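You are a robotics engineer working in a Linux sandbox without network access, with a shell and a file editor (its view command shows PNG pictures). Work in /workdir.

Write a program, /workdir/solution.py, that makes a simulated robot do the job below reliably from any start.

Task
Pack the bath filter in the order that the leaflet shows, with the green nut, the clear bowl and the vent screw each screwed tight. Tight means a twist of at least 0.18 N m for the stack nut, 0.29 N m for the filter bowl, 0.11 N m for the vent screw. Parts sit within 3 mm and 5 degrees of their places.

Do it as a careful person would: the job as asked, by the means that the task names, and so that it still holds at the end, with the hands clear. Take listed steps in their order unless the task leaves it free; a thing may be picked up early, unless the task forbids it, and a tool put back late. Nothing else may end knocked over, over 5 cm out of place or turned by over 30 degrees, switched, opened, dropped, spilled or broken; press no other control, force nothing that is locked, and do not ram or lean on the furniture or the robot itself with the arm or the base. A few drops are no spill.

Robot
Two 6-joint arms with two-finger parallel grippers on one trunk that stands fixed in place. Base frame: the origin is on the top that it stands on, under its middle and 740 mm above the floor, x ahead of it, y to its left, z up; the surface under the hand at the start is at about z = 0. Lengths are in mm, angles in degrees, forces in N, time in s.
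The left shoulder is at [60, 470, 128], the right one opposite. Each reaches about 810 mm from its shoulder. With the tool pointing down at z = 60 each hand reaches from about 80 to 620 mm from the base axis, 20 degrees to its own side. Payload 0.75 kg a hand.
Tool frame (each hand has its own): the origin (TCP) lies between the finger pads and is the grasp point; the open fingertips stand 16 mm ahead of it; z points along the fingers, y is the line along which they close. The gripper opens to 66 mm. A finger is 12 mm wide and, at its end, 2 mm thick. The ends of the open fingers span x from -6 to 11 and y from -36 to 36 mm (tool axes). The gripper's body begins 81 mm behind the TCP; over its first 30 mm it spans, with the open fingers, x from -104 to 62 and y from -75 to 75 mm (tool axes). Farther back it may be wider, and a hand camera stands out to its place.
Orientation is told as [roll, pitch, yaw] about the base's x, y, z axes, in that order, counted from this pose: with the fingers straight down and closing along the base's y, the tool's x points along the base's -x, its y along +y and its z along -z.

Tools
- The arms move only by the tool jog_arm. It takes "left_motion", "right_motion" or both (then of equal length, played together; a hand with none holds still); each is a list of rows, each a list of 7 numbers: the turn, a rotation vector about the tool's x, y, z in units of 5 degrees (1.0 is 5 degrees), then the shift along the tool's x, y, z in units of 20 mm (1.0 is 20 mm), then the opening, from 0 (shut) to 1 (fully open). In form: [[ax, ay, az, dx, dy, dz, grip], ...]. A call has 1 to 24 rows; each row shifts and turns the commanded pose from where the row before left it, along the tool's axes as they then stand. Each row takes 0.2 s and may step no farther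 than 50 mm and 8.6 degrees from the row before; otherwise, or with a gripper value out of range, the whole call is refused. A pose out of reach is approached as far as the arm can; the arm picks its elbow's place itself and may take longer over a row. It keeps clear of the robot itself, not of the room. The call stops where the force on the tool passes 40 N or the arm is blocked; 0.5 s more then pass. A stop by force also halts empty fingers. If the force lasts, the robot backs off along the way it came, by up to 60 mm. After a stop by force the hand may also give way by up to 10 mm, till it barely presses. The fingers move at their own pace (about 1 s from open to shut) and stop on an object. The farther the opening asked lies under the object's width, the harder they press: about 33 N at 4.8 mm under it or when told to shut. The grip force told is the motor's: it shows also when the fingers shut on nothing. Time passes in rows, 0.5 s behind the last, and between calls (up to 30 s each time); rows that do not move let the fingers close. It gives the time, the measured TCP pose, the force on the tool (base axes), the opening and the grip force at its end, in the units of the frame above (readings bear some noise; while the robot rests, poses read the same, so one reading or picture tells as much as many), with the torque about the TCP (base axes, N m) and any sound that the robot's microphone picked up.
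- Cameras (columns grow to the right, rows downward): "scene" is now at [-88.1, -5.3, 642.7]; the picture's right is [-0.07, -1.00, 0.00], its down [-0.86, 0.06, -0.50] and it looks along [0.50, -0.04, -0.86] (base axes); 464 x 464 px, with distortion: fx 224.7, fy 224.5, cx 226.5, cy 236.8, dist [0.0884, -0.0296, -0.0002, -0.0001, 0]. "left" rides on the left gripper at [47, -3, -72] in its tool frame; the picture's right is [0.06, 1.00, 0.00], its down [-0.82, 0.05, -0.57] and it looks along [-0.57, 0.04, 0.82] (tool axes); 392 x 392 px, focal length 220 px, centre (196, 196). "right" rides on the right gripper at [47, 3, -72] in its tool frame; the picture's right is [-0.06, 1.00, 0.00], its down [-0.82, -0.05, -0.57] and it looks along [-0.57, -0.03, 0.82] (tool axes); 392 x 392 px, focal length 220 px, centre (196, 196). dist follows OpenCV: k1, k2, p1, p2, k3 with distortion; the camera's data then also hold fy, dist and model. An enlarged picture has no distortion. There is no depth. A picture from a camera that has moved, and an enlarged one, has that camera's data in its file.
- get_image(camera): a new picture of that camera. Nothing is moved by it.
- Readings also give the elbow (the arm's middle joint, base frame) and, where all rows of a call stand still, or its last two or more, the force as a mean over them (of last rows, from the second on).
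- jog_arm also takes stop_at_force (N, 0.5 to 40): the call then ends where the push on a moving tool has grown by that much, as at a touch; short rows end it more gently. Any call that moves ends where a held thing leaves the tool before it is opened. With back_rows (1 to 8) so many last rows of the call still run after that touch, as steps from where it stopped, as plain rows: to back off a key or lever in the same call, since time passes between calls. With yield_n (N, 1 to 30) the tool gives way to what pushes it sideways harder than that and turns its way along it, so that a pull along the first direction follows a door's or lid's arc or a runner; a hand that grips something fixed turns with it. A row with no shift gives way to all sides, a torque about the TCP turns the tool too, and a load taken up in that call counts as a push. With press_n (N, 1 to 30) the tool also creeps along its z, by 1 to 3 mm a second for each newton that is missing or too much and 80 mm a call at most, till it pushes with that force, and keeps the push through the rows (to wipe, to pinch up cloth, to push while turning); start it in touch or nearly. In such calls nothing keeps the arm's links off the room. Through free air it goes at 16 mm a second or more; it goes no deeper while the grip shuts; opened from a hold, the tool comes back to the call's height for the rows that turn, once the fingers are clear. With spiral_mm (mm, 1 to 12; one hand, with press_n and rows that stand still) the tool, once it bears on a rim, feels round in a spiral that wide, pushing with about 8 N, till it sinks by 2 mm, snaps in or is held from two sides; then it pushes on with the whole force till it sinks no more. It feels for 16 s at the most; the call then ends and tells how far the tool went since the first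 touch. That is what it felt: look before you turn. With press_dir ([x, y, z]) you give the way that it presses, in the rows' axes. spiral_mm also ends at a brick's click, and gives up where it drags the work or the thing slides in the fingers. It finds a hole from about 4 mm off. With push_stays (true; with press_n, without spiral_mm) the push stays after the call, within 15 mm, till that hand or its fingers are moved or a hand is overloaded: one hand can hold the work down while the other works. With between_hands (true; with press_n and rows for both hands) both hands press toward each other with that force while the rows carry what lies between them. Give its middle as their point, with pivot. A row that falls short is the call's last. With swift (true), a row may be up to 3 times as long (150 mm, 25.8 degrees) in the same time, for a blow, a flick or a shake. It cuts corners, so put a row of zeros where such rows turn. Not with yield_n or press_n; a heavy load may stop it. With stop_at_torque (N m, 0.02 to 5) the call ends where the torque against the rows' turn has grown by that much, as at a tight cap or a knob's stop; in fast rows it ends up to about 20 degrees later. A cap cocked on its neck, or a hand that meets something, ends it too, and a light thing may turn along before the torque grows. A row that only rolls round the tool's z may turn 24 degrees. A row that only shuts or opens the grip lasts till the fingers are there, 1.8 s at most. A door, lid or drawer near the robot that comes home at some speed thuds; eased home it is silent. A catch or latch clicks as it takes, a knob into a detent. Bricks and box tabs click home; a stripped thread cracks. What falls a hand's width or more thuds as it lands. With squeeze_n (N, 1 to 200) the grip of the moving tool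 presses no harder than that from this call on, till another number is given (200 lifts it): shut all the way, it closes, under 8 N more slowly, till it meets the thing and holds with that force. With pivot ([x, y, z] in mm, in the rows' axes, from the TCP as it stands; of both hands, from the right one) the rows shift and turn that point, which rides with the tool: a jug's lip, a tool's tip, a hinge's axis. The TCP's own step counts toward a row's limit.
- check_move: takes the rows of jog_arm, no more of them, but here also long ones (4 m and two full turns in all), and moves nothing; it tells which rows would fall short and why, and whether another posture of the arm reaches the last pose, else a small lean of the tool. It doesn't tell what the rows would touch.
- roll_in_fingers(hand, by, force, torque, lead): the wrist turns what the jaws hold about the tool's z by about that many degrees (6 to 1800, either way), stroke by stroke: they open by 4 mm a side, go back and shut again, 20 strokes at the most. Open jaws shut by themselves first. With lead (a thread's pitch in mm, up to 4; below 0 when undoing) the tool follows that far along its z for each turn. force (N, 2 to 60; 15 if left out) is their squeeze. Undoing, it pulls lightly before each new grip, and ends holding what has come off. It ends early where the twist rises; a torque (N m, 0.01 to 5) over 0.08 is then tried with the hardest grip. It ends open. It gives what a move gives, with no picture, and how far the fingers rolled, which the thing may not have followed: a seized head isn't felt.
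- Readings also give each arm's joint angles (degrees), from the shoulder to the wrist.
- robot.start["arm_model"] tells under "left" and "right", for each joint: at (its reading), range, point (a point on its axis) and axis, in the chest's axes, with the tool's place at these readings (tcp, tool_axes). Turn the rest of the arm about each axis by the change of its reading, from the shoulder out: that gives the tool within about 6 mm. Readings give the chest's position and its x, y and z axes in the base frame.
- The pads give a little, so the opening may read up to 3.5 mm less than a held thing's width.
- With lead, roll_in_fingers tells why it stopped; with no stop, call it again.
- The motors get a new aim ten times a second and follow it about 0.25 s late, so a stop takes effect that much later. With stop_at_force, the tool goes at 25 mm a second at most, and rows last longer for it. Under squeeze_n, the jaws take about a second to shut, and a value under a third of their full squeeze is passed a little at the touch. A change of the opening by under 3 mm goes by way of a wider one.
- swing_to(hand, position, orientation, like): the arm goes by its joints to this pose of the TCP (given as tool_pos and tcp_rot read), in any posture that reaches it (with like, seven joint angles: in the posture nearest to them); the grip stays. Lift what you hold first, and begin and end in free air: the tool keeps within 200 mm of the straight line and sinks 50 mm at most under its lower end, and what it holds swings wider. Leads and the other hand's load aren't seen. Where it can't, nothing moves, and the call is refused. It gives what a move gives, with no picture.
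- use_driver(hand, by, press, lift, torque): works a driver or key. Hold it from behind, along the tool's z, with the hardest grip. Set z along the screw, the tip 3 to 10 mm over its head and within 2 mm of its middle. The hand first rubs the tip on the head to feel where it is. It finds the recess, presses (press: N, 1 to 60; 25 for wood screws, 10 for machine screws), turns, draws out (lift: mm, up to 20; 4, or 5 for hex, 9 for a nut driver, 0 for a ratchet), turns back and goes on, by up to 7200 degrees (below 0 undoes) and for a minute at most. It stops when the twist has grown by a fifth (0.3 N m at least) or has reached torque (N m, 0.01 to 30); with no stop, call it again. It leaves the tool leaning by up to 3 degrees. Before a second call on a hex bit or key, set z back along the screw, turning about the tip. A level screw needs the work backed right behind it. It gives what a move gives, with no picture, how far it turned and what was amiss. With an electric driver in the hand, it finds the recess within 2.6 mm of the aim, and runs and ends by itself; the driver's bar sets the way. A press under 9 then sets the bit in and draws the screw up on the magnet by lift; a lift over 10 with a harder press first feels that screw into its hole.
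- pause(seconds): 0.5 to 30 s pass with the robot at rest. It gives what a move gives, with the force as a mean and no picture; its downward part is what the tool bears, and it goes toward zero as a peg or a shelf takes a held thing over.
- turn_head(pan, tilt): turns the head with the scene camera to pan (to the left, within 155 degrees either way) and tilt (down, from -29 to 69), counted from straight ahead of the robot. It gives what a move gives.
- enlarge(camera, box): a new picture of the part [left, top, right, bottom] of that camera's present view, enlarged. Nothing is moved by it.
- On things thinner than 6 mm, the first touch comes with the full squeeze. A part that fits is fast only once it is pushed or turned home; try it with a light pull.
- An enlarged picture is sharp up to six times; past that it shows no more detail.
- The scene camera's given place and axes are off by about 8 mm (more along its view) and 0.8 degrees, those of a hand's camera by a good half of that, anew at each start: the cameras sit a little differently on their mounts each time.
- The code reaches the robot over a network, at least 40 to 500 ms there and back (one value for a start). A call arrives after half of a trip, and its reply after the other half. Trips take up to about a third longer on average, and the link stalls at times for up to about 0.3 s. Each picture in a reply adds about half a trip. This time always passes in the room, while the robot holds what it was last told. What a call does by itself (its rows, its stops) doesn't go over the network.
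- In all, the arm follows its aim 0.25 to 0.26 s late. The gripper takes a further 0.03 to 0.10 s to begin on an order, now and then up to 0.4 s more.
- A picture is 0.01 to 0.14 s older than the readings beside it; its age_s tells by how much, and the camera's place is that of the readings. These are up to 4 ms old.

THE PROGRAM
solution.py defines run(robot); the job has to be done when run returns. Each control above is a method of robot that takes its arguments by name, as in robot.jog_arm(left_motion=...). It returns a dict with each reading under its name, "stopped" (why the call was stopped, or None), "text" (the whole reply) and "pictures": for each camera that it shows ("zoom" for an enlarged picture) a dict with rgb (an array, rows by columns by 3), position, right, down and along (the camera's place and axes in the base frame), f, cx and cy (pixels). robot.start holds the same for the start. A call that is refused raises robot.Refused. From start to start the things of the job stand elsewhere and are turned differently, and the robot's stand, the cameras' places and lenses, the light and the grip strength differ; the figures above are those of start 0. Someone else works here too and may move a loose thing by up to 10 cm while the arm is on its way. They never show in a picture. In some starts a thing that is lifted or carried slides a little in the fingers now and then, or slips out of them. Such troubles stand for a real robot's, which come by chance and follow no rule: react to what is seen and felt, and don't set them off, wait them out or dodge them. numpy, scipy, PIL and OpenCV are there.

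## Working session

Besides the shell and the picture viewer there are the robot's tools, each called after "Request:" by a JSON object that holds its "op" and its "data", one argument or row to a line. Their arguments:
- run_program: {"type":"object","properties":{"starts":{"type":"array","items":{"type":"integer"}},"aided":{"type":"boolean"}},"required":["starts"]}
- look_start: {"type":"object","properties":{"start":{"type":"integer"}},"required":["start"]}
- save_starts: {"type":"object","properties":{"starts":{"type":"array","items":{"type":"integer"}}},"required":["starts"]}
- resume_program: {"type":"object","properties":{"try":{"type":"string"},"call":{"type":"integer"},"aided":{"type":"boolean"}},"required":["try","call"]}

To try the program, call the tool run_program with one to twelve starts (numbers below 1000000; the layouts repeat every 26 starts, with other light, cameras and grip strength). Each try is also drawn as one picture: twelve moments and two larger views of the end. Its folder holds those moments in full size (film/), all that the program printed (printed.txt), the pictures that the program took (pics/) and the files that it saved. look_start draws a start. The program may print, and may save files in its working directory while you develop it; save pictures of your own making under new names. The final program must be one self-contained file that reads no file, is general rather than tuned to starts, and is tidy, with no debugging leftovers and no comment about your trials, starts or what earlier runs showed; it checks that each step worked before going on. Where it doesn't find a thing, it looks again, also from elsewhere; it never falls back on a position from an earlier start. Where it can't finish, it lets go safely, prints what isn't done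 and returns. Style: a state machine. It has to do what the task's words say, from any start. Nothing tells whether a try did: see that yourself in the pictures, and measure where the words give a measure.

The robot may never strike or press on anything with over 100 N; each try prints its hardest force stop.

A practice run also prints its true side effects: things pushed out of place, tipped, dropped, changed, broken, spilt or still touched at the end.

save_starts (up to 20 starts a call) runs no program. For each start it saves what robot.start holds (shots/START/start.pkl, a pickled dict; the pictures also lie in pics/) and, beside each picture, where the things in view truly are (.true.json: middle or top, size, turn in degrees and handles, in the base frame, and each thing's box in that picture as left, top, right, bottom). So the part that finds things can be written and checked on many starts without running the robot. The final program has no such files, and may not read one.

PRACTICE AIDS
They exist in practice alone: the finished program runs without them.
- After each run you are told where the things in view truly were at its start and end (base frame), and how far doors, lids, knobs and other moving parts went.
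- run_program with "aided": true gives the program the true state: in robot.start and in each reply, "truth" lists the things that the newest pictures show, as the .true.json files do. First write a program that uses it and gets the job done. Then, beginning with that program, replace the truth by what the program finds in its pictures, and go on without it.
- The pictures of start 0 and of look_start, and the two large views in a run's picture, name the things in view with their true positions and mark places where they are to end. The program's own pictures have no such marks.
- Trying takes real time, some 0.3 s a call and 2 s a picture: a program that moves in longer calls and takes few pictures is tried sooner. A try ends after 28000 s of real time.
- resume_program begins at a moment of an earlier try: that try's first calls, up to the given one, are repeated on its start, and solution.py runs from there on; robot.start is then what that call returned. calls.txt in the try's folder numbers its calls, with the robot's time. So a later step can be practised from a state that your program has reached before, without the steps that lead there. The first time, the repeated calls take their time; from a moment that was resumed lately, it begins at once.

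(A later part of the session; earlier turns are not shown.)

```bash
cd /workdir && cat src/a_geometry.py src/e_arm.py src/d_world.py
```

```text
"""Packs the bath filter.

Lengths are in mm and angles in degrees. "True" poses lie in the frame of the bench, as the
cameras see it; "read" poses are what the motors report. A calibration made from the first
pictures turns the one into the other.
"""
from dataclasses import dataclass, field, replace
from itertools import islice

import cv2
import numpy as np
from scipy import ndimage
from scipy.optimize import least_squares
from scipy.spatial.transform import Rotation

# ---------------------------------------------------------------------------- geometry

UP = np.array([0.0, 0.0, 1.0])
TOOL_DOWN = np.diag([-1.0, 1.0, -1.0])
HANDS = ("right", "left")
SHOULDER = {"left": np.array([60.0, 470.0, 128.0]), "right": np.array([60.0, -470.0, 128.0])}
UPPER_ARM = np.array([59.6, 0.0, 300.0])
FOREARM = 300.0
WRIST_TO_TCP = 200.0
FINGERTIP = 16.0
FULL_OPENING = 66.0
JOINT_RANGE = np.array([[-170, -95, 26, -165, 18, -165], [170, 66, 156, 165, 122, 165]], float)


def norm(v):
    return np.linalg.norm(v, axis=-1)


def unit(v):
    return v / norm(v)[..., None]


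def turn(vector):
    """The rotation matrix of a rotation vector."""
    return cv2.Rodrigues(np.radians(np.asarray(vector, float)))[0]


def turn_vector(matrix):
    return np.degrees(Rotation.from_matrix(matrix).as_rotvec())


def about_y(angle):
    c, s = np.cos(np.radians(angle)), np.sin(np.radians(angle))
    return np.array([[c, 0, s], [0, 1, 0], [-s, 0, c]])


def about_z(angle):
    c, s = np.cos(np.radians(angle)), np.sin(np.radians(angle))
    return np.array([[c, -s, 0], [s, c, 0], [0, 0, 1]])


def from_rpy(angles):
    return Rotation.from_euler("xyz", angles, degrees=True).as_matrix() @ TOOL_DOWN


def to_rpy(axes):
    return Rotation.from_matrix(axes @ TOOL_DOWN).as_euler("xyz", degrees=True)


def bearing(v):
    return np.degrees(np.arctan2(v[1], v[0]))


def angle_between(a, b):
    return np.degrees(np.arccos(np.clip(unit(a) @ unit(b), -1, 1)))


def at_height(points, z):
    return np.asarray(points) * [1, 1, 0] + z * UP


def leaning(heading, lean, spin=0.0):
    """Tool axes with the fingers pointing down and by `lean` toward `heading`.

    The camera trails on the low side, unless the tool is spun about its own axis.
    """
    return about_z(heading) @ about_y(-lean) @ TOOL_DOWN @ about_z(spin)


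def outward(hand, point):
    """The heading in which this arm stretches to the point."""
    return bearing(point - SHOULDER[hand])


def chain(hand, q):
    """Elbow, wrist, TCP, tool axes and the three pitch axes at the six joint angles q."""
    upper = about_z(q[0]) @ about_y(q[1])
    fore = upper @ about_y(q[2])
    rolled = fore @ about_z(q[3])
    tool = rolled @ about_y(q[4]) @ about_z(q[5])
    elbow = SHOULDER[hand] + upper @ UPPER_ARM
    wrist = elbow + FOREARM * fore[:, 2]
    return elbow, wrist, wrist + WRIST_TO_TCP * tool[:, 2], tool, (upper[:, 1], fore[:, 1], rolled[:, 1])


def forward(hand, q):
    return chain(hand, q)[2:4]


def inverse(hand, p, axes):
    """Joint angles for a pose, elbow up; a pose too far gives the stretched arm."""
    w = p - WRIST_TO_TCP * axes[:, 2] - SHOULDER[hand]
    upper = norm(UPPER_ARM)
    crank = np.degrees(np.arctan2(UPPER_ARM[0], UPPER_ARM[2]))
    bend = np.arccos(np.clip((w @ w - upper ** 2 - FOREARM ** 2) / (2 * upper * FOREARM), -1, 1))
    rise = np.arctan2(np.hypot(w[0], w[1]), w[2]) - np.arctan2(FOREARM * np.sin(bend), upper + FOREARM * np.cos(bend))
    q = [bearing(w), np.degrees(rise) - crank, np.degrees(bend) + crank]
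    m = (about_z(q[0]) @ about_y(q[1] + q[2])).T @ axes
    wrist = np.arctan2(m[1, 2], m[0, 2]), np.arccos(np.clip(m[2, 2], -1, 1)), np.arctan2(m[2, 1], -m[2, 0])
    return np.r_[q, np.degrees(wrist)]


def in_range(q):
    return bool(np.all((q >= JOINT_RANGE[0]) & (q <= JOINT_RANGE[1])))


def gravity_load(hand, q):
    """Rough torques (N m) that the arm's own weight puts on its joints."""
    elbow, wrist, _, tool, pitch = chain(hand, q)
    shoulder = SHOULDER[hand]
    masses = np.array([0.8, 0.7, 0.9])
    centres = np.array([(shoulder + elbow) / 2, (elbow + wrist) / 2, wrist + 80 * tool[:, 2]])
    load = np.zeros(6)
    for k, (joint, pivot) in enumerate(((1, shoulder), (2, elbow), (4, wrist))):
        arm = masses[k:] @ (centres[k:] - pivot)
        load[joint] = 0.00981 * (arm[0] * pitch[k][1] - arm[1] * pitch[k][0])
    return load


# ---------------------------------------------------------------------------- the arms


class Arm:
    """One arm, moved in true poses. It leads each joint by its sag and its friction."""

    ROW_SHIFT, ROW_TURN, ROWS = 36.0, 6.5, 24
    ROLL_STIFFNESS = 0.17  # N m a degree

    def __init__(self, robot, hand):
        self.robot, self.hand = robot, hand
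        self.model = ArmModel(hand)
        self.grip = 1.0
        self.command = None
        self.station = None
        self.trim = np.zeros((2, 6))
        self.camera_bias = np.zeros(6)
        self.note(robot.start)

    def note(self, reply):
        """Takes over the readings of a reply."""
        self.q = inverse(self.hand, np.array(reply[self.hand + "_tool_pos"]), from_rpy(reply[self.hand + "_tcp_rot"]))
        self.opening = reply[self.hand + "_width"]
        self.readings = list(reply[self.hand + "_joint angles"])
        self.force = np.array(reply[self.hand + "_contact_force"])
        self.twist = -np.array(reply[self.hand + "_moment"]) @ forward(self.hand, self.q)[1][:, 2]
        if reply["stopped"] or "out of reach" in reply["text"]:
            self.command = None
        return reply

    @property
    def pose(self):
        return self.model.true_pose(self.q)

    def joints_of_camera(self, eye, axes):
        """The joint angles that go with a picture; the arm may have crept since they were last read."""
        tool = axes @ self.model.mount[1].T
        return inverse(self.hand, eye - self.camera_bias[:3] - tool @ (self.model.mount[0] + self.camera_bias[3:]), tool)

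    def tie_camera(self, views):
        """Fits the shifts, in the base frame and in the tool's, between the readings and the camera's told place."""
        def misfit(bias):
            return np.concatenate([view.told[0] - p - bias[:3] - axes @ (self.model.mount[0] + bias[3:])
                                   for view, (p, axes) in zip(views, poses)])

        poses = [forward(self.hand, view.last_read) for view in views]
        self.camera_bias = solve(misfit, np.zeros(6), np.repeat([1.0, 2.0], 3), 0.3, 8)
        for view in views:
            view.joints = self.joints_of_camera(*view.told)

    def lead(self, q, sense):
        """The joint command under which the joints, moving in these senses, come to rest at q."""
        load = gravity_load(self.hand, q)
        sag = [0, 0.09, 0, 0, 0, 0] + load * [0, 0.14, 0.12, 0, 0.3, 0]
        friction = [0.13, 0.16, 0, 0.12, 0.12, 0.11] + np.abs(load) * [0, 0.09, 0.08, 0, 0, 0]
        rising = (1 + sense) / 2
        return q - sag + sense * friction + rising * self.trim[1] + (1 - rising) * self.trim[0]

    def resume(self):
        """Makes the commanded pose known again; it is lost at a stop, and drifts over many calls."""
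        p, axes = forward(self.hand, self.lead(self.q, np.zeros(6)))
        try:
            self.note(self.robot.swing_to(hand=self.hand, position=p.tolist(), orientation=to_rpy(axes).tolist(),
                                          like=self.readings))
            self.command = p, axes
        except self.robot.Refused:
            self.command = forward(self.hand, self.q)

    def rows_to(self, p, axes):
        """Rows that take the command to this read pose."""
        p0, axes0 = self.command
        step = turn_vector(axes0.T @ axes)
        count = int(max(norm(p - p0) / 49, norm(step) / 8.5)) + 1
        self.command = p, axes
        return [np.r_[step / count / 5, (p - p0) @ axes0 @ turn(step * k / count) / count / 20, self.grip].tolist()
                for k in range(count)]

    def allows(self, stations):
        """Whether the robot, which keeps clear of itself, would go on through these read joint angles."""
        if self.command is None:
            self.resume()
        poses = [self.command] + [forward(self.hand, q) for q in [*np.linspace(self.q, stations[0], 7)[1:], *stations[1:]]]
        rows = [np.r_[turn_vector(axes0.T @ axes) / 5, (p - p0) @ axes0 / 20, self.grip].tolist()
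                for (p0, axes0), (p, axes) in zip(poses, poses[1:])]
        return "fall short" not in self.robot.check_move(**{self.hand + "_motion": rows})["text"]

    def send(self, rows, **options):
        for first in range(0, len(rows), self.ROWS):
            reply = self.note(self.robot.jog_arm(**{self.hand + "_motion": rows[first:first + self.ROWS]}, **options))
            if self.command is None:
                break
        return reply

    def follow(self, joints, learn=0.3, **options):
        """Passes through these read joint angles, one to a row."""
        if self.command is None:
            self.resume()
        rows, at = [], self.q
        for q in joints:
            sense = np.where(np.abs(q - at) > 0.012, np.sign(q - at), 0)
            at = np.where(sense != 0, q, at)
            rows += self.rows_to(*forward(self.hand, self.lead(q, sense)))
        reply = self.send(rows, **options)
        if self.command is not None:
            miss = np.clip(q - self.q, -0.4, 0.4)
            self.trim = np.clip(self.trim + learn * miss * np.array([sense < 0, sense > 0]), -0.8, 0.8)
        return reply

    def nudge(self, shift, rows=1, **options):
        """Shifts the fingertips a little by the joints that stick least; a coordinate given as nan is left free."""
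        bound = ~np.isnan(shift)

        def tip(q):
            p, axes = forward(self.hand, q)
            return (p + FINGERTIP * axes[:, 2])[bound]

        jacobian = np.array([(tip(self.q + 0.1 * e) - tip(self.q)) / 0.1 for e in np.eye(6)]).T
        ease = np.diag([1, 0, bound[2], 0, bound[0], 0]) + 1e-4 * np.eye(6)
        change = ease @ jacobian.T @ np.linalg.solve(jacobian @ ease @ jacobian.T, shift[bound])
        return self.follow([self.q + change * (k + 1) / rows for k in range(rows)], **options)

    def line(self, p, axes=None, step=12.0):
        """Read joint angles along the straight line from here to a true pose."""
        p0, axes0 = self.pose
        change = np.zeros(3) if axes is None else turn_vector(axes0.T @ axes)
        count = int(max(norm(p - p0) / step, norm(change) / self.ROW_TURN)) + 1
        return [self.model.joints_for(p0 + t * (p - p0), axes0 @ turn(t * change))
                for t in np.arange(1, count + 1) / count]

    def move(self, p, axes=None, step=12.0, **options):
        return self.follow(self.line(p, axes, step), **options)

    def sweep(self, stations):
        """Goes by the joints through these read joint angles, easing in and out."""
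        stations = np.array([self.q, *stations])
        lengths = [max(np.abs(b - a).sum() / 2 / self.ROW_TURN, np.abs(b - a).max() / self.ROW_TURN,
                       norm(forward(self.hand, b)[0] - forward(self.hand, a)[0]) / self.ROW_SHIFT, 1e-3)
                   for a, b in zip(stations, stations[1:])]
        marks = np.r_[0, np.cumsum(lengths)]
        count = int(marks[-1]) + 3
        pace = np.cumsum(np.minimum(np.minimum(np.arange(count) + 1, count - np.arange(count)), 2.5))
        return self.follow(np.array([np.interp(pace / pace[-1] * marks[-1], marks, column) for column in stations.T]).T)

    def set_opening(self, width, **options):
        """Moves the fingers alone; 0 shuts them as hard as they can."""
        self.grip = float(np.clip(width / FULL_OPENING, 0, 1))
        return self.send([[0, 0, 0, 0, 0, 0, self.grip]], **options)

    def let_go(self, width):
        """Stops pushing and twisting, then opens the fingers."""
        self.follow([self.q], learn=0)
        return self.set_opening(width)

    def spin(self, angle, pace, drop=0.0, **options):
        """Turns the last joint to this angle, by `pace` a row, while the tool sinks by `drop`."""
        p, axes = self.pose
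        goal = np.r_[self.model.joints_for(p - drop * UP, axes)[:5] if drop else self.q[:5], angle]
        rows = int(abs(angle - self.q[5]) / pace) + 1
        return self.follow(np.linspace(self.q, goal, rows + 1)[1:], learn=0, **options)


# ---------------------------------------------------------------------------- what is in the way

LEAFLET_SLANT = 0.54


def box_points(xs, ys, zs, spacing=11.0):
    """Points on the faces of a box."""
    axes = [np.linspace(a, b, int((b - a) / spacing) + 2) for a, b in (xs, ys, zs)]
    grid = np.stack(np.meshgrid(*axes), -1).reshape(-1, 3)
    return grid[((grid == grid.min(0)) | (grid == grid.max(0))).any(1)]


# In the tool frame: the finger rail, the camera, the bracket opposite it, and the wrist.
HAND_BODY = np.vstack([box_points((-24, 29), (-75, 75), (-111, -81)),
                       [47, 0, -72] + box_points((-21, 21), (-21, 21), (-23, 0)) @ about_y(-35).T,
                       box_points((-120, -60), (-35, 35), (-135, -89), 18),
                       box_points((-35, 35), (-35, 35), (-225, -111), 28)])
FINGER_BODY = np.array([[x, y, z] for z in (16.5, 12, 6, 0, -10, -20, -32, -44, -56, -68)
                        for x in np.linspace(np.interp(z, (-60, -20, 16.5), (-28, -9, -6)),
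                                             np.interp(z, (-60, -20, 16.5), (33, 15, 8.5)), 3)
                        for y in (0, np.interp(z, (-60, -20, 16.5), (26, 21, 2)))])


def hand_points(p, axes, opening):
    finger = FINGER_BODY + [0, opening / 2, 0]
    return p + np.vstack([finger, finger * [1, -1, 1], HAND_BODY]) @ axes.T


@dataclass(eq=False)
class Block:
    """An upright obstacle: a box with rounded corners, which may lean back along its x."""
    centre: np.ndarray
    top: float
    radius: float = 0.0
    half: tuple = (0.0, 0.0)
    axes: np.ndarray = field(default_factory=lambda: np.eye(3))
    slant: float = 0.0

    def distance(self, points):
        local = (points - self.centre) @ self.axes
        x = np.maximum(np.abs(local[:, 0] - self.slant * points[:, 2]) - self.half[0], 0)
        aside = np.hypot(x, np.maximum(np.abs(local[:, 1]) - self.half[1], 0)) - self.radius
        above = points[:, 2] - self.top
        return np.where((aside > 0) & (above > 0), np.hypot(aside, above), np.maximum(aside, above))


def paper(colour):
    """Where a picture has the warm white of card and paper."""
    r, g, b = np.moveaxis(colour, -1, 0)
    return (g > 1.2) | ((g > 1.05) & (r - b > 0.045))


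def leaflet_blocks(view):
    """The leaflets that stand in a row at the back of the bench, leaning away."""
    xs, ys, zs = np.arange(400, 660, 3.0), np.arange(-600, 600, 6.0), np.arange(10, 150, 4.0)
    floor = np.stack(np.meshgrid(xs, ys, [0.0], indexing="ij"), -1)[:, :, 0]
    white = paper(view.sample(view.colour, view.project(floor))).mean(1)
    front = xs[ndimage.gaussian_filter1d(white, 2.0, order=1).argmax()] - 3
    sheet = np.stack(np.broadcast_arrays(front + LEAFLET_SLANT * zs[:, None], ys, zs[:, None]), -1)
    columns = ndimage.binary_closing(paper(view.sample(view.colour, view.project(sheet))).mean(0) > 0.15, np.ones(7))
    runs = [ys[run] for run in ndimage.find_objects(ndimage.label(columns)[0])]
    return [Block(np.array([front + 100, run.mean(), 0]), 285, 2, (98, np.ptp(run) / 2 + 6), slant=LEAFLET_SLANT - 0.03)
            for run in runs if len(run) > 12]


def clutter_map(views):
    """Where on the bench the pictures agree that something lies."""
    votes = seen = None
    for view in views:
        plan = Plan(view, 6.0)
        if votes is None:
            votes, seen = np.zeros((2,) + plan.points.shape[:2])
        colour = plan.lay(view.colour)
        r, g, b = np.moveaxis(colour, 2, 0)
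        votes[plan.cut] += plan.valid * (paper(colour) | (g < 0.5) | (np.abs(r - b) > 0.17 * g))
        seen[plan.cut] += plan.valid
    return plan.points, ndimage.binary_opening(votes >= 0.55 * seen, np.ones((2, 2)))


class World:
    """The head, the loose parts and everything else that a hand has to keep clear of."""

    CLUTTER_TOP = 15.0

    def __init__(self, head, leaflets):
        self.head, self.leaflets = head, leaflets
        self.parts = []
        self.fitted = []
        self.rest = []
        self.taken = self.clutter = None

    def map_clutter(self, views):
        """Notes what lies on the bench besides the head and the parts."""
        self.taken = clutter_map(views)
        rings = [at_height(part.centre, 0) for part in self.parts if part.kind == "seal ring"]
        self.rest = [Block(ring, 12, 1, (21, 35), self.head.axes) for ring in rings]
        self.explain(self.head_blocks() + [part.block() for part in self.parts] + [Block(ring, 12, 44) for ring in rings])

    def explain(self, blocks):
        """Takes what these blocks cover off the map of clutter."""
        points, taken = self.taken
        for block in blocks:
            taken &= block.distance(at_height(points.reshape(-1, 3), -99)).reshape(taken.shape) > 7
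        self.clutter = (ndimage.distance_transform_edt(~taken) - 0.5) * Plan.CELL

    def add(self, part):
        self.parts.append(part)
        self.explain([part.block()])

    def notice(self, view, **where):
        """Brings the loose parts up to date with a picture; gives those that it shows."""
        shown = []
        for sighting in sorted(sight(view, **where), key=lambda s: -s.quality):
            spot = sighting.spot()
            ray = np.linspace(spot, on_level(view.eye, spot, min(view.eye[2], ROD_TOP)), 20)
            bowls = [part.block() for part in self.parts if part.kind == "filter bowl"]
            if min(block.distance(ray).min() for block in self.filter_blocks() + self.leaflets + bowls) < 0:
                continue
            part = min((p for p in self.parts if p.kind == sighting.kind), key=lambda p: norm(p.centre - spot), default=None)
            if part is None or norm(part.centre - spot) > 25:
                if sighting.quality < 0.6:
                    continue
                part = Part(sighting.kind, spot, seen=0)
                self.add(part)
            elif norm(part.centre - spot) > 0.02 * norm(spot - view.eye):
                part.centre = spot
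            part.seen += 1
            shown.append(part)
        return shown

    def head_blocks(self):
        centre, axes = self.head.centre, self.head.axes
        return [Block(centre, BOX_TOP + 2, 1, (44, 44), axes), Block(centre, 9, 1, (12, 68), axes),
                *(Block(centre + axes @ [55, y, 0], 23, 7, (9, 0), axes) for y in (-23, 23))]

    def filter_blocks(self):
        """The boss, the rod and what has been fitted on them."""
        cylinders = [(BOSS_RADIUS, 0, BOSS_TOP), (ROD_RADIUS, 0, ROD_TOP), *self.fitted]
        return [Block(self.head.centre, high + 1, radius) for radius, _, high in cylinders
                if not any(r >= radius and h > high for r, _, h in cylinders)]

    def fixed(self):
        return [*self.head_blocks(), *self.filter_blocks(), *self.rest, *self.leaflets,
                Block(np.zeros(3), 60, 46), Block(np.zeros(3), 650, 26),
                *(Block(at_height(shoulder, 0), top, radius) for shoulder in SHOULDER.values()
                  for top, radius in ((12, 104), (80, 74), (170, 58)))]

    def distances(self, points, but=None, far=np.inf):
        """How far each point is from the nearest obstacle, up to `far`."""
        low, high = points.min(0), points.max(0)
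        middle, size = (low + high)[None] / 2, norm(high - low) / 2
        least = np.full(len(points), far)
        for block in self.fixed() + [part.block() for part in self.parts if part is not but]:
            if block.top + far > low[2] and block.distance(middle)[0] < 1.2 * size + far:
                least = np.minimum(least, block.distance(points))
        if self.clutter is not None and low[2] < self.CLUTTER_TOP + far:
            cells = (points[:, :2] - [BENCH_X[0], BENCH_Y[0]]) / Plan.CELL
            aside = ndimage.map_coordinates(self.clutter, cells.T, order=1, mode="nearest")
            least = np.minimum(least, np.maximum(aside, points[:, 2] - self.CLUTTER_TOP))
        return least

    def arm_clearance(self, arm, q, opening, load=None, but=None):
        """The clearance of an arm at these read joint angles; `load` are points of a held part in the tool frame."""
        p, axes = arm.model.true_pose(q)
        elbow, wrist = chain(arm.hand, q)[:2]
        points = hand_points(p, axes, opening)
        body_height = points[2 * len(FINGER_BODY):, 2].min()
        if load is not None:
            points = np.vstack([points, p + load @ axes.T])
        forearm = np.linspace(elbow, wrist, 12)
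        return min(self.distances(points, but, 40.0).min(), body_height, self.distances(forearm, but, 75.0).min() - 35)
```

```bash
cd /workdir && sed -n 1,420p src/b_vision.py
```

```text
# ---------------------------------------------------------------------------- the parts


@dataclass(frozen=True)
class Shape:
    """A round part. `low` and `high` are the heights of its body as it stands loose, on a stem if it has one."""
    radius: float
    low: float
    high: float
    bore: float
    count: int = 1
    stem: float = 0.0
    tumbles: tuple = ()  # the other tilts at which it can rest

    @property
    def half(self):
        return (self.high - self.low) / 2

    @property
    def middle(self):
        return (self.high + self.low) / 2

    @property
    def sole(self):
        """How far its lowest point lies under its middle."""
        return self.middle if self.stem else self.half


SHAPES = {
    "seal ring": Shape(28.8, 12, 15.6, 24.2),
    "grid disc": Shape(21, 0, 8, 4.5, 5),
    "felt pad": Shape(21, 0, 8, 4.5, 3),
    "carbon pad": Shape(21, 0, 8, 4.5, 2),
    "press disc": Shape(21, 0, 8, 4.5),
    "stack nut": Shape(13.7, 4, 14, 4.2, stem=7.5, tumbles=(90, 180)),
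    "vent screw": Shape(11.9, 7, 21, 0, stem=3.7, tumbles=(38, 90, 180)),
}
BOWL = Shape(28.8, 0, 130, 3.7)
BOWL_FOOT, BOWL_SHOULDER, TUBE_RADIUS, NIPPLE_RADIUS = 16.8, 122.0, 27.7, 9.0
ALL_SHAPES = {**SHAPES, "filter bowl": BOWL, "nipple": Shape(NIPPLE_RADIUS, BOWL_SHOULDER, BOWL.high, BOWL.bore)}


def sections(kind):
    """A part as a pile of cylinders: radius, and lower and upper end counted from its middle."""
    if kind == "filter bowl":
        ends = np.array([0, BOWL_FOOT, BOWL_SHOULDER, BOWL.high]) - BOWL.middle
        return list(zip((BOWL.radius, TUBE_RADIUS, NIPPLE_RADIUS), ends, ends[1:]))
    shape = ALL_SHAPES[kind]
    return [(shape.stem, -shape.sole, -shape.half)] * (shape.stem > 0) + [(shape.radius, -shape.half, shape.half)]


def resting_height(kind, tilt):
    """How high a part's middle is when it touches the bench at this tilt."""
    c, s = np.cos(np.radians(tilt)), np.sin(np.radians(tilt))
    return max(radius * s - end * c for radius, *ends in sections(kind) for end in ends)


# The head: its box, the threaded boss on it and the rod, with their heights over the bench.
BOX_HALF, BOX_TOP = 44.6, 28.4
BOSS_RADIUS, BOSS_TOP = 22.0, 43.6
ROD_RADIUS, ROD_END_RADIUS, ROD_COLLAR, ROD_TOP = 3.87, 3.2, 131.0, 148.6

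# The part of the bench on which the things of the job may lie.
BENCH_X = (-10.0, 620.0)
BENCH_Y = (-560.0, 320.0)
ROBOT_FEET = ((np.zeros(2), 45.0), (SHOULDER["left"][:2], 100.0), (SHOULDER["right"][:2], 100.0))

# ---------------------------------------------------------------------------- pictures

# A finger's outline in the tool frame: x, y beyond the pad, z.
FINGER = np.array([[x, y, z] for z, xs, ys in ((16.5, (-2, 8.5), (0, 2)), (-20, (-9, 15), (0, 21)), (-55, (-28, 33), (0, 26)))
                   for x in xs for y in ys], float)


def solid(cylinders, centre=np.zeros(3), axes=np.eye(3), margin=1.0):
    """A screen: a test of which points lie in this pile of cylinders."""
    def contains(points):
        local = (points - centre) @ axes
        r, z = norm(local[..., :2]), local[..., 2]
        return np.any([(r < radius + margin) & (z > low - margin) & (z < high + margin) for radius, low, high in cylinders], axis=0)
    return contains


def fingers(p, axes, opening, margin=1.0):
    """A screen: a test of which points lie in the fingers of a hand."""
    def contains(points):
        x, y, z = np.moveaxis((points - p) @ axes, -1, 0)
        low, high, thick = (np.interp(z, (-55, -20, 16.5), bound) for bound in ((-28, -10, -4), (33, 16, 9), (26, 21, 2)))
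        beyond = np.abs(y) - opening / 2
        return (z < 16.5 + margin) & (x > low - margin) & (x < high + margin) & (beyond > -margin) & (beyond < thick + margin)
    return contains


def hidden(points, eye, screens):
    steps = np.r_[0.5:20:1.2, 20:70:3.0]
    sightlines = points[:, None] + steps[:, None] * unit(eye - points)[:, None]
    return np.any([np.zeros(len(points), bool)] + [screen(sightlines).any(1) for screen in screens], axis=0)


class View:
    """One picture, with colours relative to the bench's, and the camera that took it."""

    def __init__(self, picture, camera, arm=None):
        self.camera = camera
        self.rgb = np.array(picture["rgb"], np.uint8)
        self.size = self.rgb.shape[0]
        self.focal = np.array([picture["f"], picture.get("fy", picture["f"])])
        self.centre = np.array([picture["cx"], picture["cy"]])
        self.dist = picture.get("dist")
        self.told = (np.array(picture["position"], float),
                     np.array([picture[k] for k in ("right", "down", "along")], float).T)
        self.eye, self.axes = self.told
        self.joints = arm and arm.joints_of_camera(*self.told)
        self.last_read, self.opening = (arm.q, arm.opening) if arm else (None, None)
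        self.tool = None
        self.bench = self.colour = None
        self.cues = {}
        self.masks = {}
        self.screens = []

    def local(self, points):
        return (points - self.eye) @ self.axes

    def project(self, points):
        c = self.local(points)
        xy = c[..., :2] / np.maximum(c[..., 2:], 1e-3)
        if self.dist is not None:
            r2 = np.minimum((xy ** 2).sum(-1, keepdims=True), 3.0)
            xy = xy * (1 + self.dist[0] * r2 + self.dist[1] * r2 ** 2)
        return xy * self.focal + self.centre

    def pixels_per_mm(self, point):
        return self.focal[0] / max(self.local(point)[2], 1.0)

    def inside(self, uv, margin=2):
        u, v = uv[..., 0], uv[..., 1]
        return (np.minimum(u, v) > margin) & (np.maximum(u, v) < self.size - margin)

    @staticmethod
    def sample(image, uv):
        uv = (np.clip(uv, -10, 5000) - 0.5).astype(np.float32)
        flat = uv if uv.ndim == 3 else uv.reshape(1, -1, 2)
        out = cv2.remap(image, flat[..., 0], flat[..., 1], cv2.INTER_LINEAR, borderMode=cv2.BORDER_REPLICATE)
        return out.reshape(uv.shape[:-1] + image.shape[2:]).astype(np.float32, copy=False)

    def shows(self, points, margin=2.0):
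        """Which points lie in the picture, and `margin` mm clear of this camera's own fingers."""
        uv = self.project(points)
        shown = self.inside(uv) & (self.local(points)[..., 2] > 20)
        if self.tool is None:
            return shown
        p, axes = self.tool
        key = tuple(np.round(self.local(p) / 0.3))
        if key not in self.masks:
            free = np.ones((self.size, self.size), np.uint8)
            for side in (-1, 1):
                corners = p + ((FINGER + [0, self.opening / 2, 0]) * [1, side, 1]) @ axes.T
                cv2.fillConvexPoly(free, cv2.convexHull(np.clip(self.project(corners), -3e4, 3e4).astype(np.int32)), 0)
            self.masks = {key: np.minimum(cv2.distanceTransform(free, cv2.DIST_L2, 3) / self.pixels_per_mm(p), 99)}
        return shown & (self.sample(self.masks[key], uv) > margin)

    def unscreened(self, points):
        """Which points lie in the picture with none of its screens before them."""
        return self.inside(self.project(points)) & ~hidden(points, self.eye, self.screens)

    def bench_colour(self):
        """The bench's colour in this picture, or None where too little of it shows."""
        grid = np.stack(np.meshgrid(np.arange(80, 500, 5.0), np.arange(-400, 250, 5.0), [0.0]), -1).reshape(-1, 3)
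        uv = self.project(grid)
        values = self.sample(self.rgb, uv[self.inside(uv)]) if self.inside(uv).sum() > 300 else np.zeros((0, 3))
        values = values[(values.mean(1) > 65) & (np.ptp(values, axis=1) < 0.22 * values.mean(1))]
        return np.median(values, axis=0) if len(values) > 250 else None

    def bench_colour_in(self, zoom):
        """The bench's colour in an enlarged part of this picture, which is exposed anew."""
        pixels = np.stack(np.meshgrid(*[np.linspace(10, zoom.size - 10, 30)] * 2), -1)
        rays = np.dstack([(pixels - zoom.centre) / zoom.focal, np.ones((30, 30))])
        here = self.sample(self.rgb, self.project(zoom.eye + 100 * rays @ zoom.axes.T))
        return self.bench * np.median((zoom.sample(zoom.rgb, pixels) + 1) / (here + 1), axis=(0, 1))

    def balance(self, bench):
        self.bench = bench
        self.colour = cv2.GaussianBlur(self.rgb.astype(np.float32), (0, 0), 0.7) / bench.astype(np.float32)
        self.cues = {}

    def cue(self, kind):
        """How much each pixel has the colour of that kind of part: about 1 on it, 0 on the bench."""
        if kind not in self.cues:
            r, g, b = np.moveaxis(self.colour, 2, 0)
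            light = (r + g + b) / 3
            scale = light + 0.15
            rules = {
                "grid disc": lambda: (b - r) / scale / 0.62,
                "felt pad": lambda: (np.minimum(np.minimum(r, g), b) - 1) / 0.33,
                "carbon pad": lambda: (1 - np.maximum(np.maximum(r, g), b) - 2 * np.maximum(b - r - 0.12, 0)) / 0.6,
                "press disc": lambda: (g - b - 0.3 * np.abs(r - 1.3 * g)) / scale / 0.65,
                "stack nut": lambda: (g - np.maximum(r, b)) / scale / 0.32,
                "vent screw": lambda: (r - g - 1.5 * np.abs(g - b)) / scale / 0.8,
                "seal ring": lambda: (r - g - np.abs(g - b)) / scale / 0.27,
                "head": lambda: cv2.GaussianBlur((b - g) / scale * (np.abs(b - r) < 0.2) * (light > 0.5), (0, 0), 1.0) / 0.055,
                "dark": lambda: -2 * np.log(light + 0.05) - 0.8,
            }
            self.cues = {kind: np.clip(rules.get(kind, rules["dark"])(), -1.5, 1.5).astype(np.float32)}
        return self.cues[kind]

    def shades(self):
        """Brightness and hue in three channels, for edges that have no known colour."""
        if "shades" not in self.cues:
            r, g, b = np.moveaxis(np.log(self.colour + 0.2), 2, 0)
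            self.cues["shades"] = np.dstack([2 * (r + g + b) / 3, 4 * (r - b), 3 * (r + b - 2 * g)])
        return self.cues["shades"]


@dataclass
class Outline:
    """Points of a model's edges, the edges' directions, and the way from the thing outward."""
    points: np.ndarray
    along: np.ndarray
    outward: np.ndarray

    def __add__(self, other):
        return Outline(*(np.vstack(pair) for pair in zip(self.fields(), other.fields())))

    def __getitem__(self, chosen):
        return Outline(*(values[chosen] for values in self.fields()))

    def fields(self):
        return self.points, self.along, self.outward


def circle(radius, z, count=48):
    a = (np.arange(count) + 0.5) * 2 * np.pi / count
    out = np.stack([np.cos(a), np.sin(a), 0 * a], -1)
    return Outline(radius * out + [0, 0, z], np.cross(UP, out), out)


def facing(outline, eye):
    return ((eye - outline.points) * outline.outward).sum(1) > 0


def flanks(radius, low, high, eye, count=8):
    """The two lines along which an upright cylinder on the z axis ends, as seen from `eye`."""
    spread = np.degrees(np.arccos(min(radius / max(norm(eye[:2]), 1e-6), 1.0)))
    out = np.repeat([about_z(bearing(eye) + side * spread)[:, 0] for side in (-1, 1)], count, axis=0)
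    heights = np.tile(np.linspace(low, high, count), 2)
    return Outline(radius * out + heights[:, None] * UP, np.tile(UP, (2 * count, 1)), out)


def box_edges(z):
    steps = np.linspace(-36, 36, 10)
    sides = np.repeat([about_z(a) for a in (0, 90, 180, 270)], len(steps), axis=0)
    along, out = sides[:, :, 1], sides[:, :, 0]
    return Outline(BOX_HALF * out + np.tile(steps, 4)[:, None] * along + z * UP, along, out)


def silhouette(top, bottom, eye):
    near = facing(top, eye)
    return top[~near] + bottom[near]


def brow(top, eye):
    """The upper edge of a shaded wall that faces the eye."""
    return Outline(top.points, top.along, np.tile(UP, (len(top.points), 1)))[facing(top, eye)]


def bowl_outline(eye):
    sole = circle(BOWL.radius, -BOWL.half, 64)
    nipple = silhouette(circle(NIPPLE_RADIUS, BOWL.half, 24), circle(NIPPLE_RADIUS, BOWL_SHOULDER - BOWL.half, 24), eye)
    return nipple + sole[facing(sole, eye)] + brow(circle(BOWL.radius, BOWL_FOOT - BOWL.half, 64), eye)


def rod_outline(eye):
    edges = box_edges(BOX_TOP) + circle(BOSS_RADIUS, BOSS_TOP, 32) + circle(ROD_END_RADIUS, ROD_TOP, 16)
    return edges[~facing(edges, eye)] + flanks(ROD_RADIUS, 50, ROD_COLLAR - 1, eye, 16) \
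        + flanks(ROD_RADIUS, ROD_COLLAR + 1, ROD_TOP - 2, eye, 12)


def part_outline(kind, eye):
    """The edges at which a thing's colour ends, in its own frame, as seen from `eye`."""
    if kind == "head":
        return box_edges(BOX_TOP)
    if kind == "filter bowl":
        return bowl_outline(eye)
    shape = SHAPES[kind]
    top, bottom = (circle(shape.radius, side * np.copysign(shape.half, eye[2])) for side in (1, -1))
    if kind == "felt pad":
        return top
    near = facing(top, eye)
    outline = silhouette(top, bottom, eye)
    if shape.half > 5 and norm(eye[:2]) > 0.35 * eye[2]:
        outline += flanks(shape.radius, -0.6 * shape.half, 0.6 * shape.half, eye, 4)
    if kind == "seal ring":
        bore = circle(shape.bore, shape.half)[near] + circle(shape.bore, -shape.half)[~near]
        outline += Outline(bore.points, bore.along, -bore.outward)
    return outline


def rims(kind, eye):
    """All edges that a close picture shows of a thing, in its own frame."""
    if kind == "rod":
        return rod_outline(eye)
    shape = ALL_SHAPES[kind]
    pile = sections(kind)
    outline = circle(shape.bore, shape.half, 20 if shape.bore < 10 else 48)[:None if shape.bore else 0]
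    if kind == "seal ring":
        under = circle(shape.bore, -shape.half)
        outline += under[~facing(under, eye)]
    for radius, low, high in pile:
        ends = circle(radius, low, int(16 + 1.5 * radius)) + circle(radius, high, int(16 + 1.5 * radius))
        front = ends.outward @ unit(at_height(eye, 0))
        if radius != TUBE_RADIUS:
            outline += ends[(front if kind == "filter bowl" and radius == BOWL.radius else np.abs(front)) > 0.2]
        if norm(eye[:2]) > max(0.35 * abs(eye[2]), 2 * radius) and high - low > 3.7:
            outline += flanks(radius, low + 1, high - 1, eye, int(np.clip(high - low, 5, 16)))
    if kind == "seal ring":
        return outline[(outline.points[:, 2] > 0) | facing(outline, eye) | (norm(outline.points[:, :2]) < shape.bore + 1)]
    return outline[~hidden(outline.points, eye, [solid(pile[::2] if kind == "filter bowl" else pile, margin=-0.3)])]


def trace(view, image, points, along, outward, reach):
    """Looks across each projected edge for the place where `image` falls, or its channels change, most steeply.

    Gives the places found, the directions looked in, and the height of the step there.
    """
    uv = view.project(points)
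    tangent = view.project(points + 0.05 * along) - uv
    normal = unit(tangent[:, ::-1] * [1, -1] + 1e-12)
    normal *= np.where(((view.project(points + 0.05 * outward) - uv) * normal).sum(1) < 0, -1, 1)[:, None]
    step = 0.5
    offsets = step * np.arange(-np.ceil(reach / step) - 4, np.ceil(reach / step) + 5)
    profile = view.sample(image, uv[:, None] + offsets[None, :, None] * normal[:, None])
    blur = max(1.5, 0.25 * reach)
    slope = -ndimage.gaussian_filter1d(profile, blur, axis=1, order=1, mode="nearest")
    slope = slope if image.ndim == 2 else norm(slope)
    favoured = slope * np.exp(-0.4 * (offsets / reach) ** 2)
    rows, best = np.arange(len(uv)), favoured[:, 3:-3].argmax(1) + 3
    before, peak, after = (slope[rows, best + k] for k in (-1, 0, 1))
    shift = np.clip(0.5 * (before - after) / np.minimum(before - 2 * peak + after, -1e-6), -1, 1)
    return uv + (offsets[best] + step * shift)[:, None] * normal, normal, peak * 2.5 * np.hypot(blur, 2.0)


def solve(residual, x, prior, scale, rounds=4):
    """A few robust Gauss-Newton steps; `prior` gives each unknown's spread about zero."""
    for _ in range(rounds):
        r = residual(x)
        jacobian = np.stack([(residual(x + 0.01 * e) - r) / 0.01 for e in np.eye(len(x))], 1)
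        weight = 1 / (1 + (r / scale) ** 2) / scale ** 2
        normal = jacobian.T @ (weight[:, None] * jacobian) + np.diag(1 / prior ** 2)
        x = x - np.linalg.solve(normal, jacobian.T @ (weight * r) + x / prior ** 2)
    return x


@dataclass
class Fit:
    """A thing's place and axes as found in pictures, with the share of its outline seen and matched."""
    kind: str
    centre: np.ndarray
    axes: np.ndarray
    visible: float
    support: float

    @property
    def tilt(self):
        return angle_between(self.axes[:, 2], UP)


def fit_outline(views, kind, centre, axes=np.eye(3), reach=4.0, spread=(8.0, 8.0, 8.0), tilt=0.0, yaw=0.0, by_colour=True):
    """Moves a thing's outline onto the edges in the pictures, starting `reach` mm off at most.

    `spread`, `tilt` and `yaw` tell how far it may be from the given place and axes.
    It goes by the edge of the thing's own colour, or else by all its rims.
    """
    prior = np.r_[spread, tilt, tilt, yaw]
    free = np.eye(6)[prior > 0]
    x = np.zeros(len(free))

    def pose(x):
        full = x @ free
        return centre + full[:3], turn(full[3:]) @ axes

    def misfit(x):
        origin, frame = pose(x)
        return np.concatenate([((view.project(origin + points @ frame.T) - found) * normal).sum(1) / span
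                               for view, points, found, normal, span in edges])

    for stage in (1, 2 / 3, 1 / 3, 0):
        origin, frame = pose(x)
        edges, total, seen = [], 0, 0
        for view in views:
            outline = (part_outline if by_colour else rims)(kind, (view.eye - origin) @ frame)
            total += len(outline.points)
            outline = outline[(view.shows if by_colour else view.unscreened)(origin + outline.points @ frame.T)]
            if len(outline.points) < 10:
                continue
            seen += len(outline.points)
            ppm = view.pixels_per_mm(origin + outline.points.mean(0) @ frame.T)
            fine = max(1.3, 0.3 * ppm)
            span = fine * max(reach * ppm / fine, 1) ** stage
            found, normal, height = trace(view, view.cue(kind) if by_colour else view.shades(), origin + outline.points @ frame.T,
                                          outline.along @ frame.T, outline.outward @ frame.T, span)
            strong = height > (0.22 if by_colour else 0.08)
            edges.append((view, outline.points[strong], found[strong], normal[strong], span))
        if sum(len(edge[1]) for edge in edges) < 8:
            return None
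        x = solve(misfit, x, prior[prior > 0], 0.35, 3)
    return Fit(kind, *pose(x), seen / total, (np.abs(misfit(x)) < 0.6).sum() / seen)


def fit_lying(view, kind, centre):
    """Finds a part near `centre` in the attitude, of those in which it can rest, that fits the picture best."""
    options = []
    for tilt in (0, *ALL_SHAPES[kind].tumbles):
        for toward in range(0, 360, 10) if tilt % 180 else [0]:
            axes = about_z(toward) @ about_y(tilt)
            fit = fit_outline([view], kind, on_level(view.eye, centre, resting_height(kind, tilt)), axes, spread=(6, 6, 3))
            close = fit and fit_outline([view], kind, fit.centre, axes, 1.5, (1, 1, 1), by_colour=False)
            if close:
                options.append((fit.support + close.support + 0.05 * (tilt == 0), fit))
```

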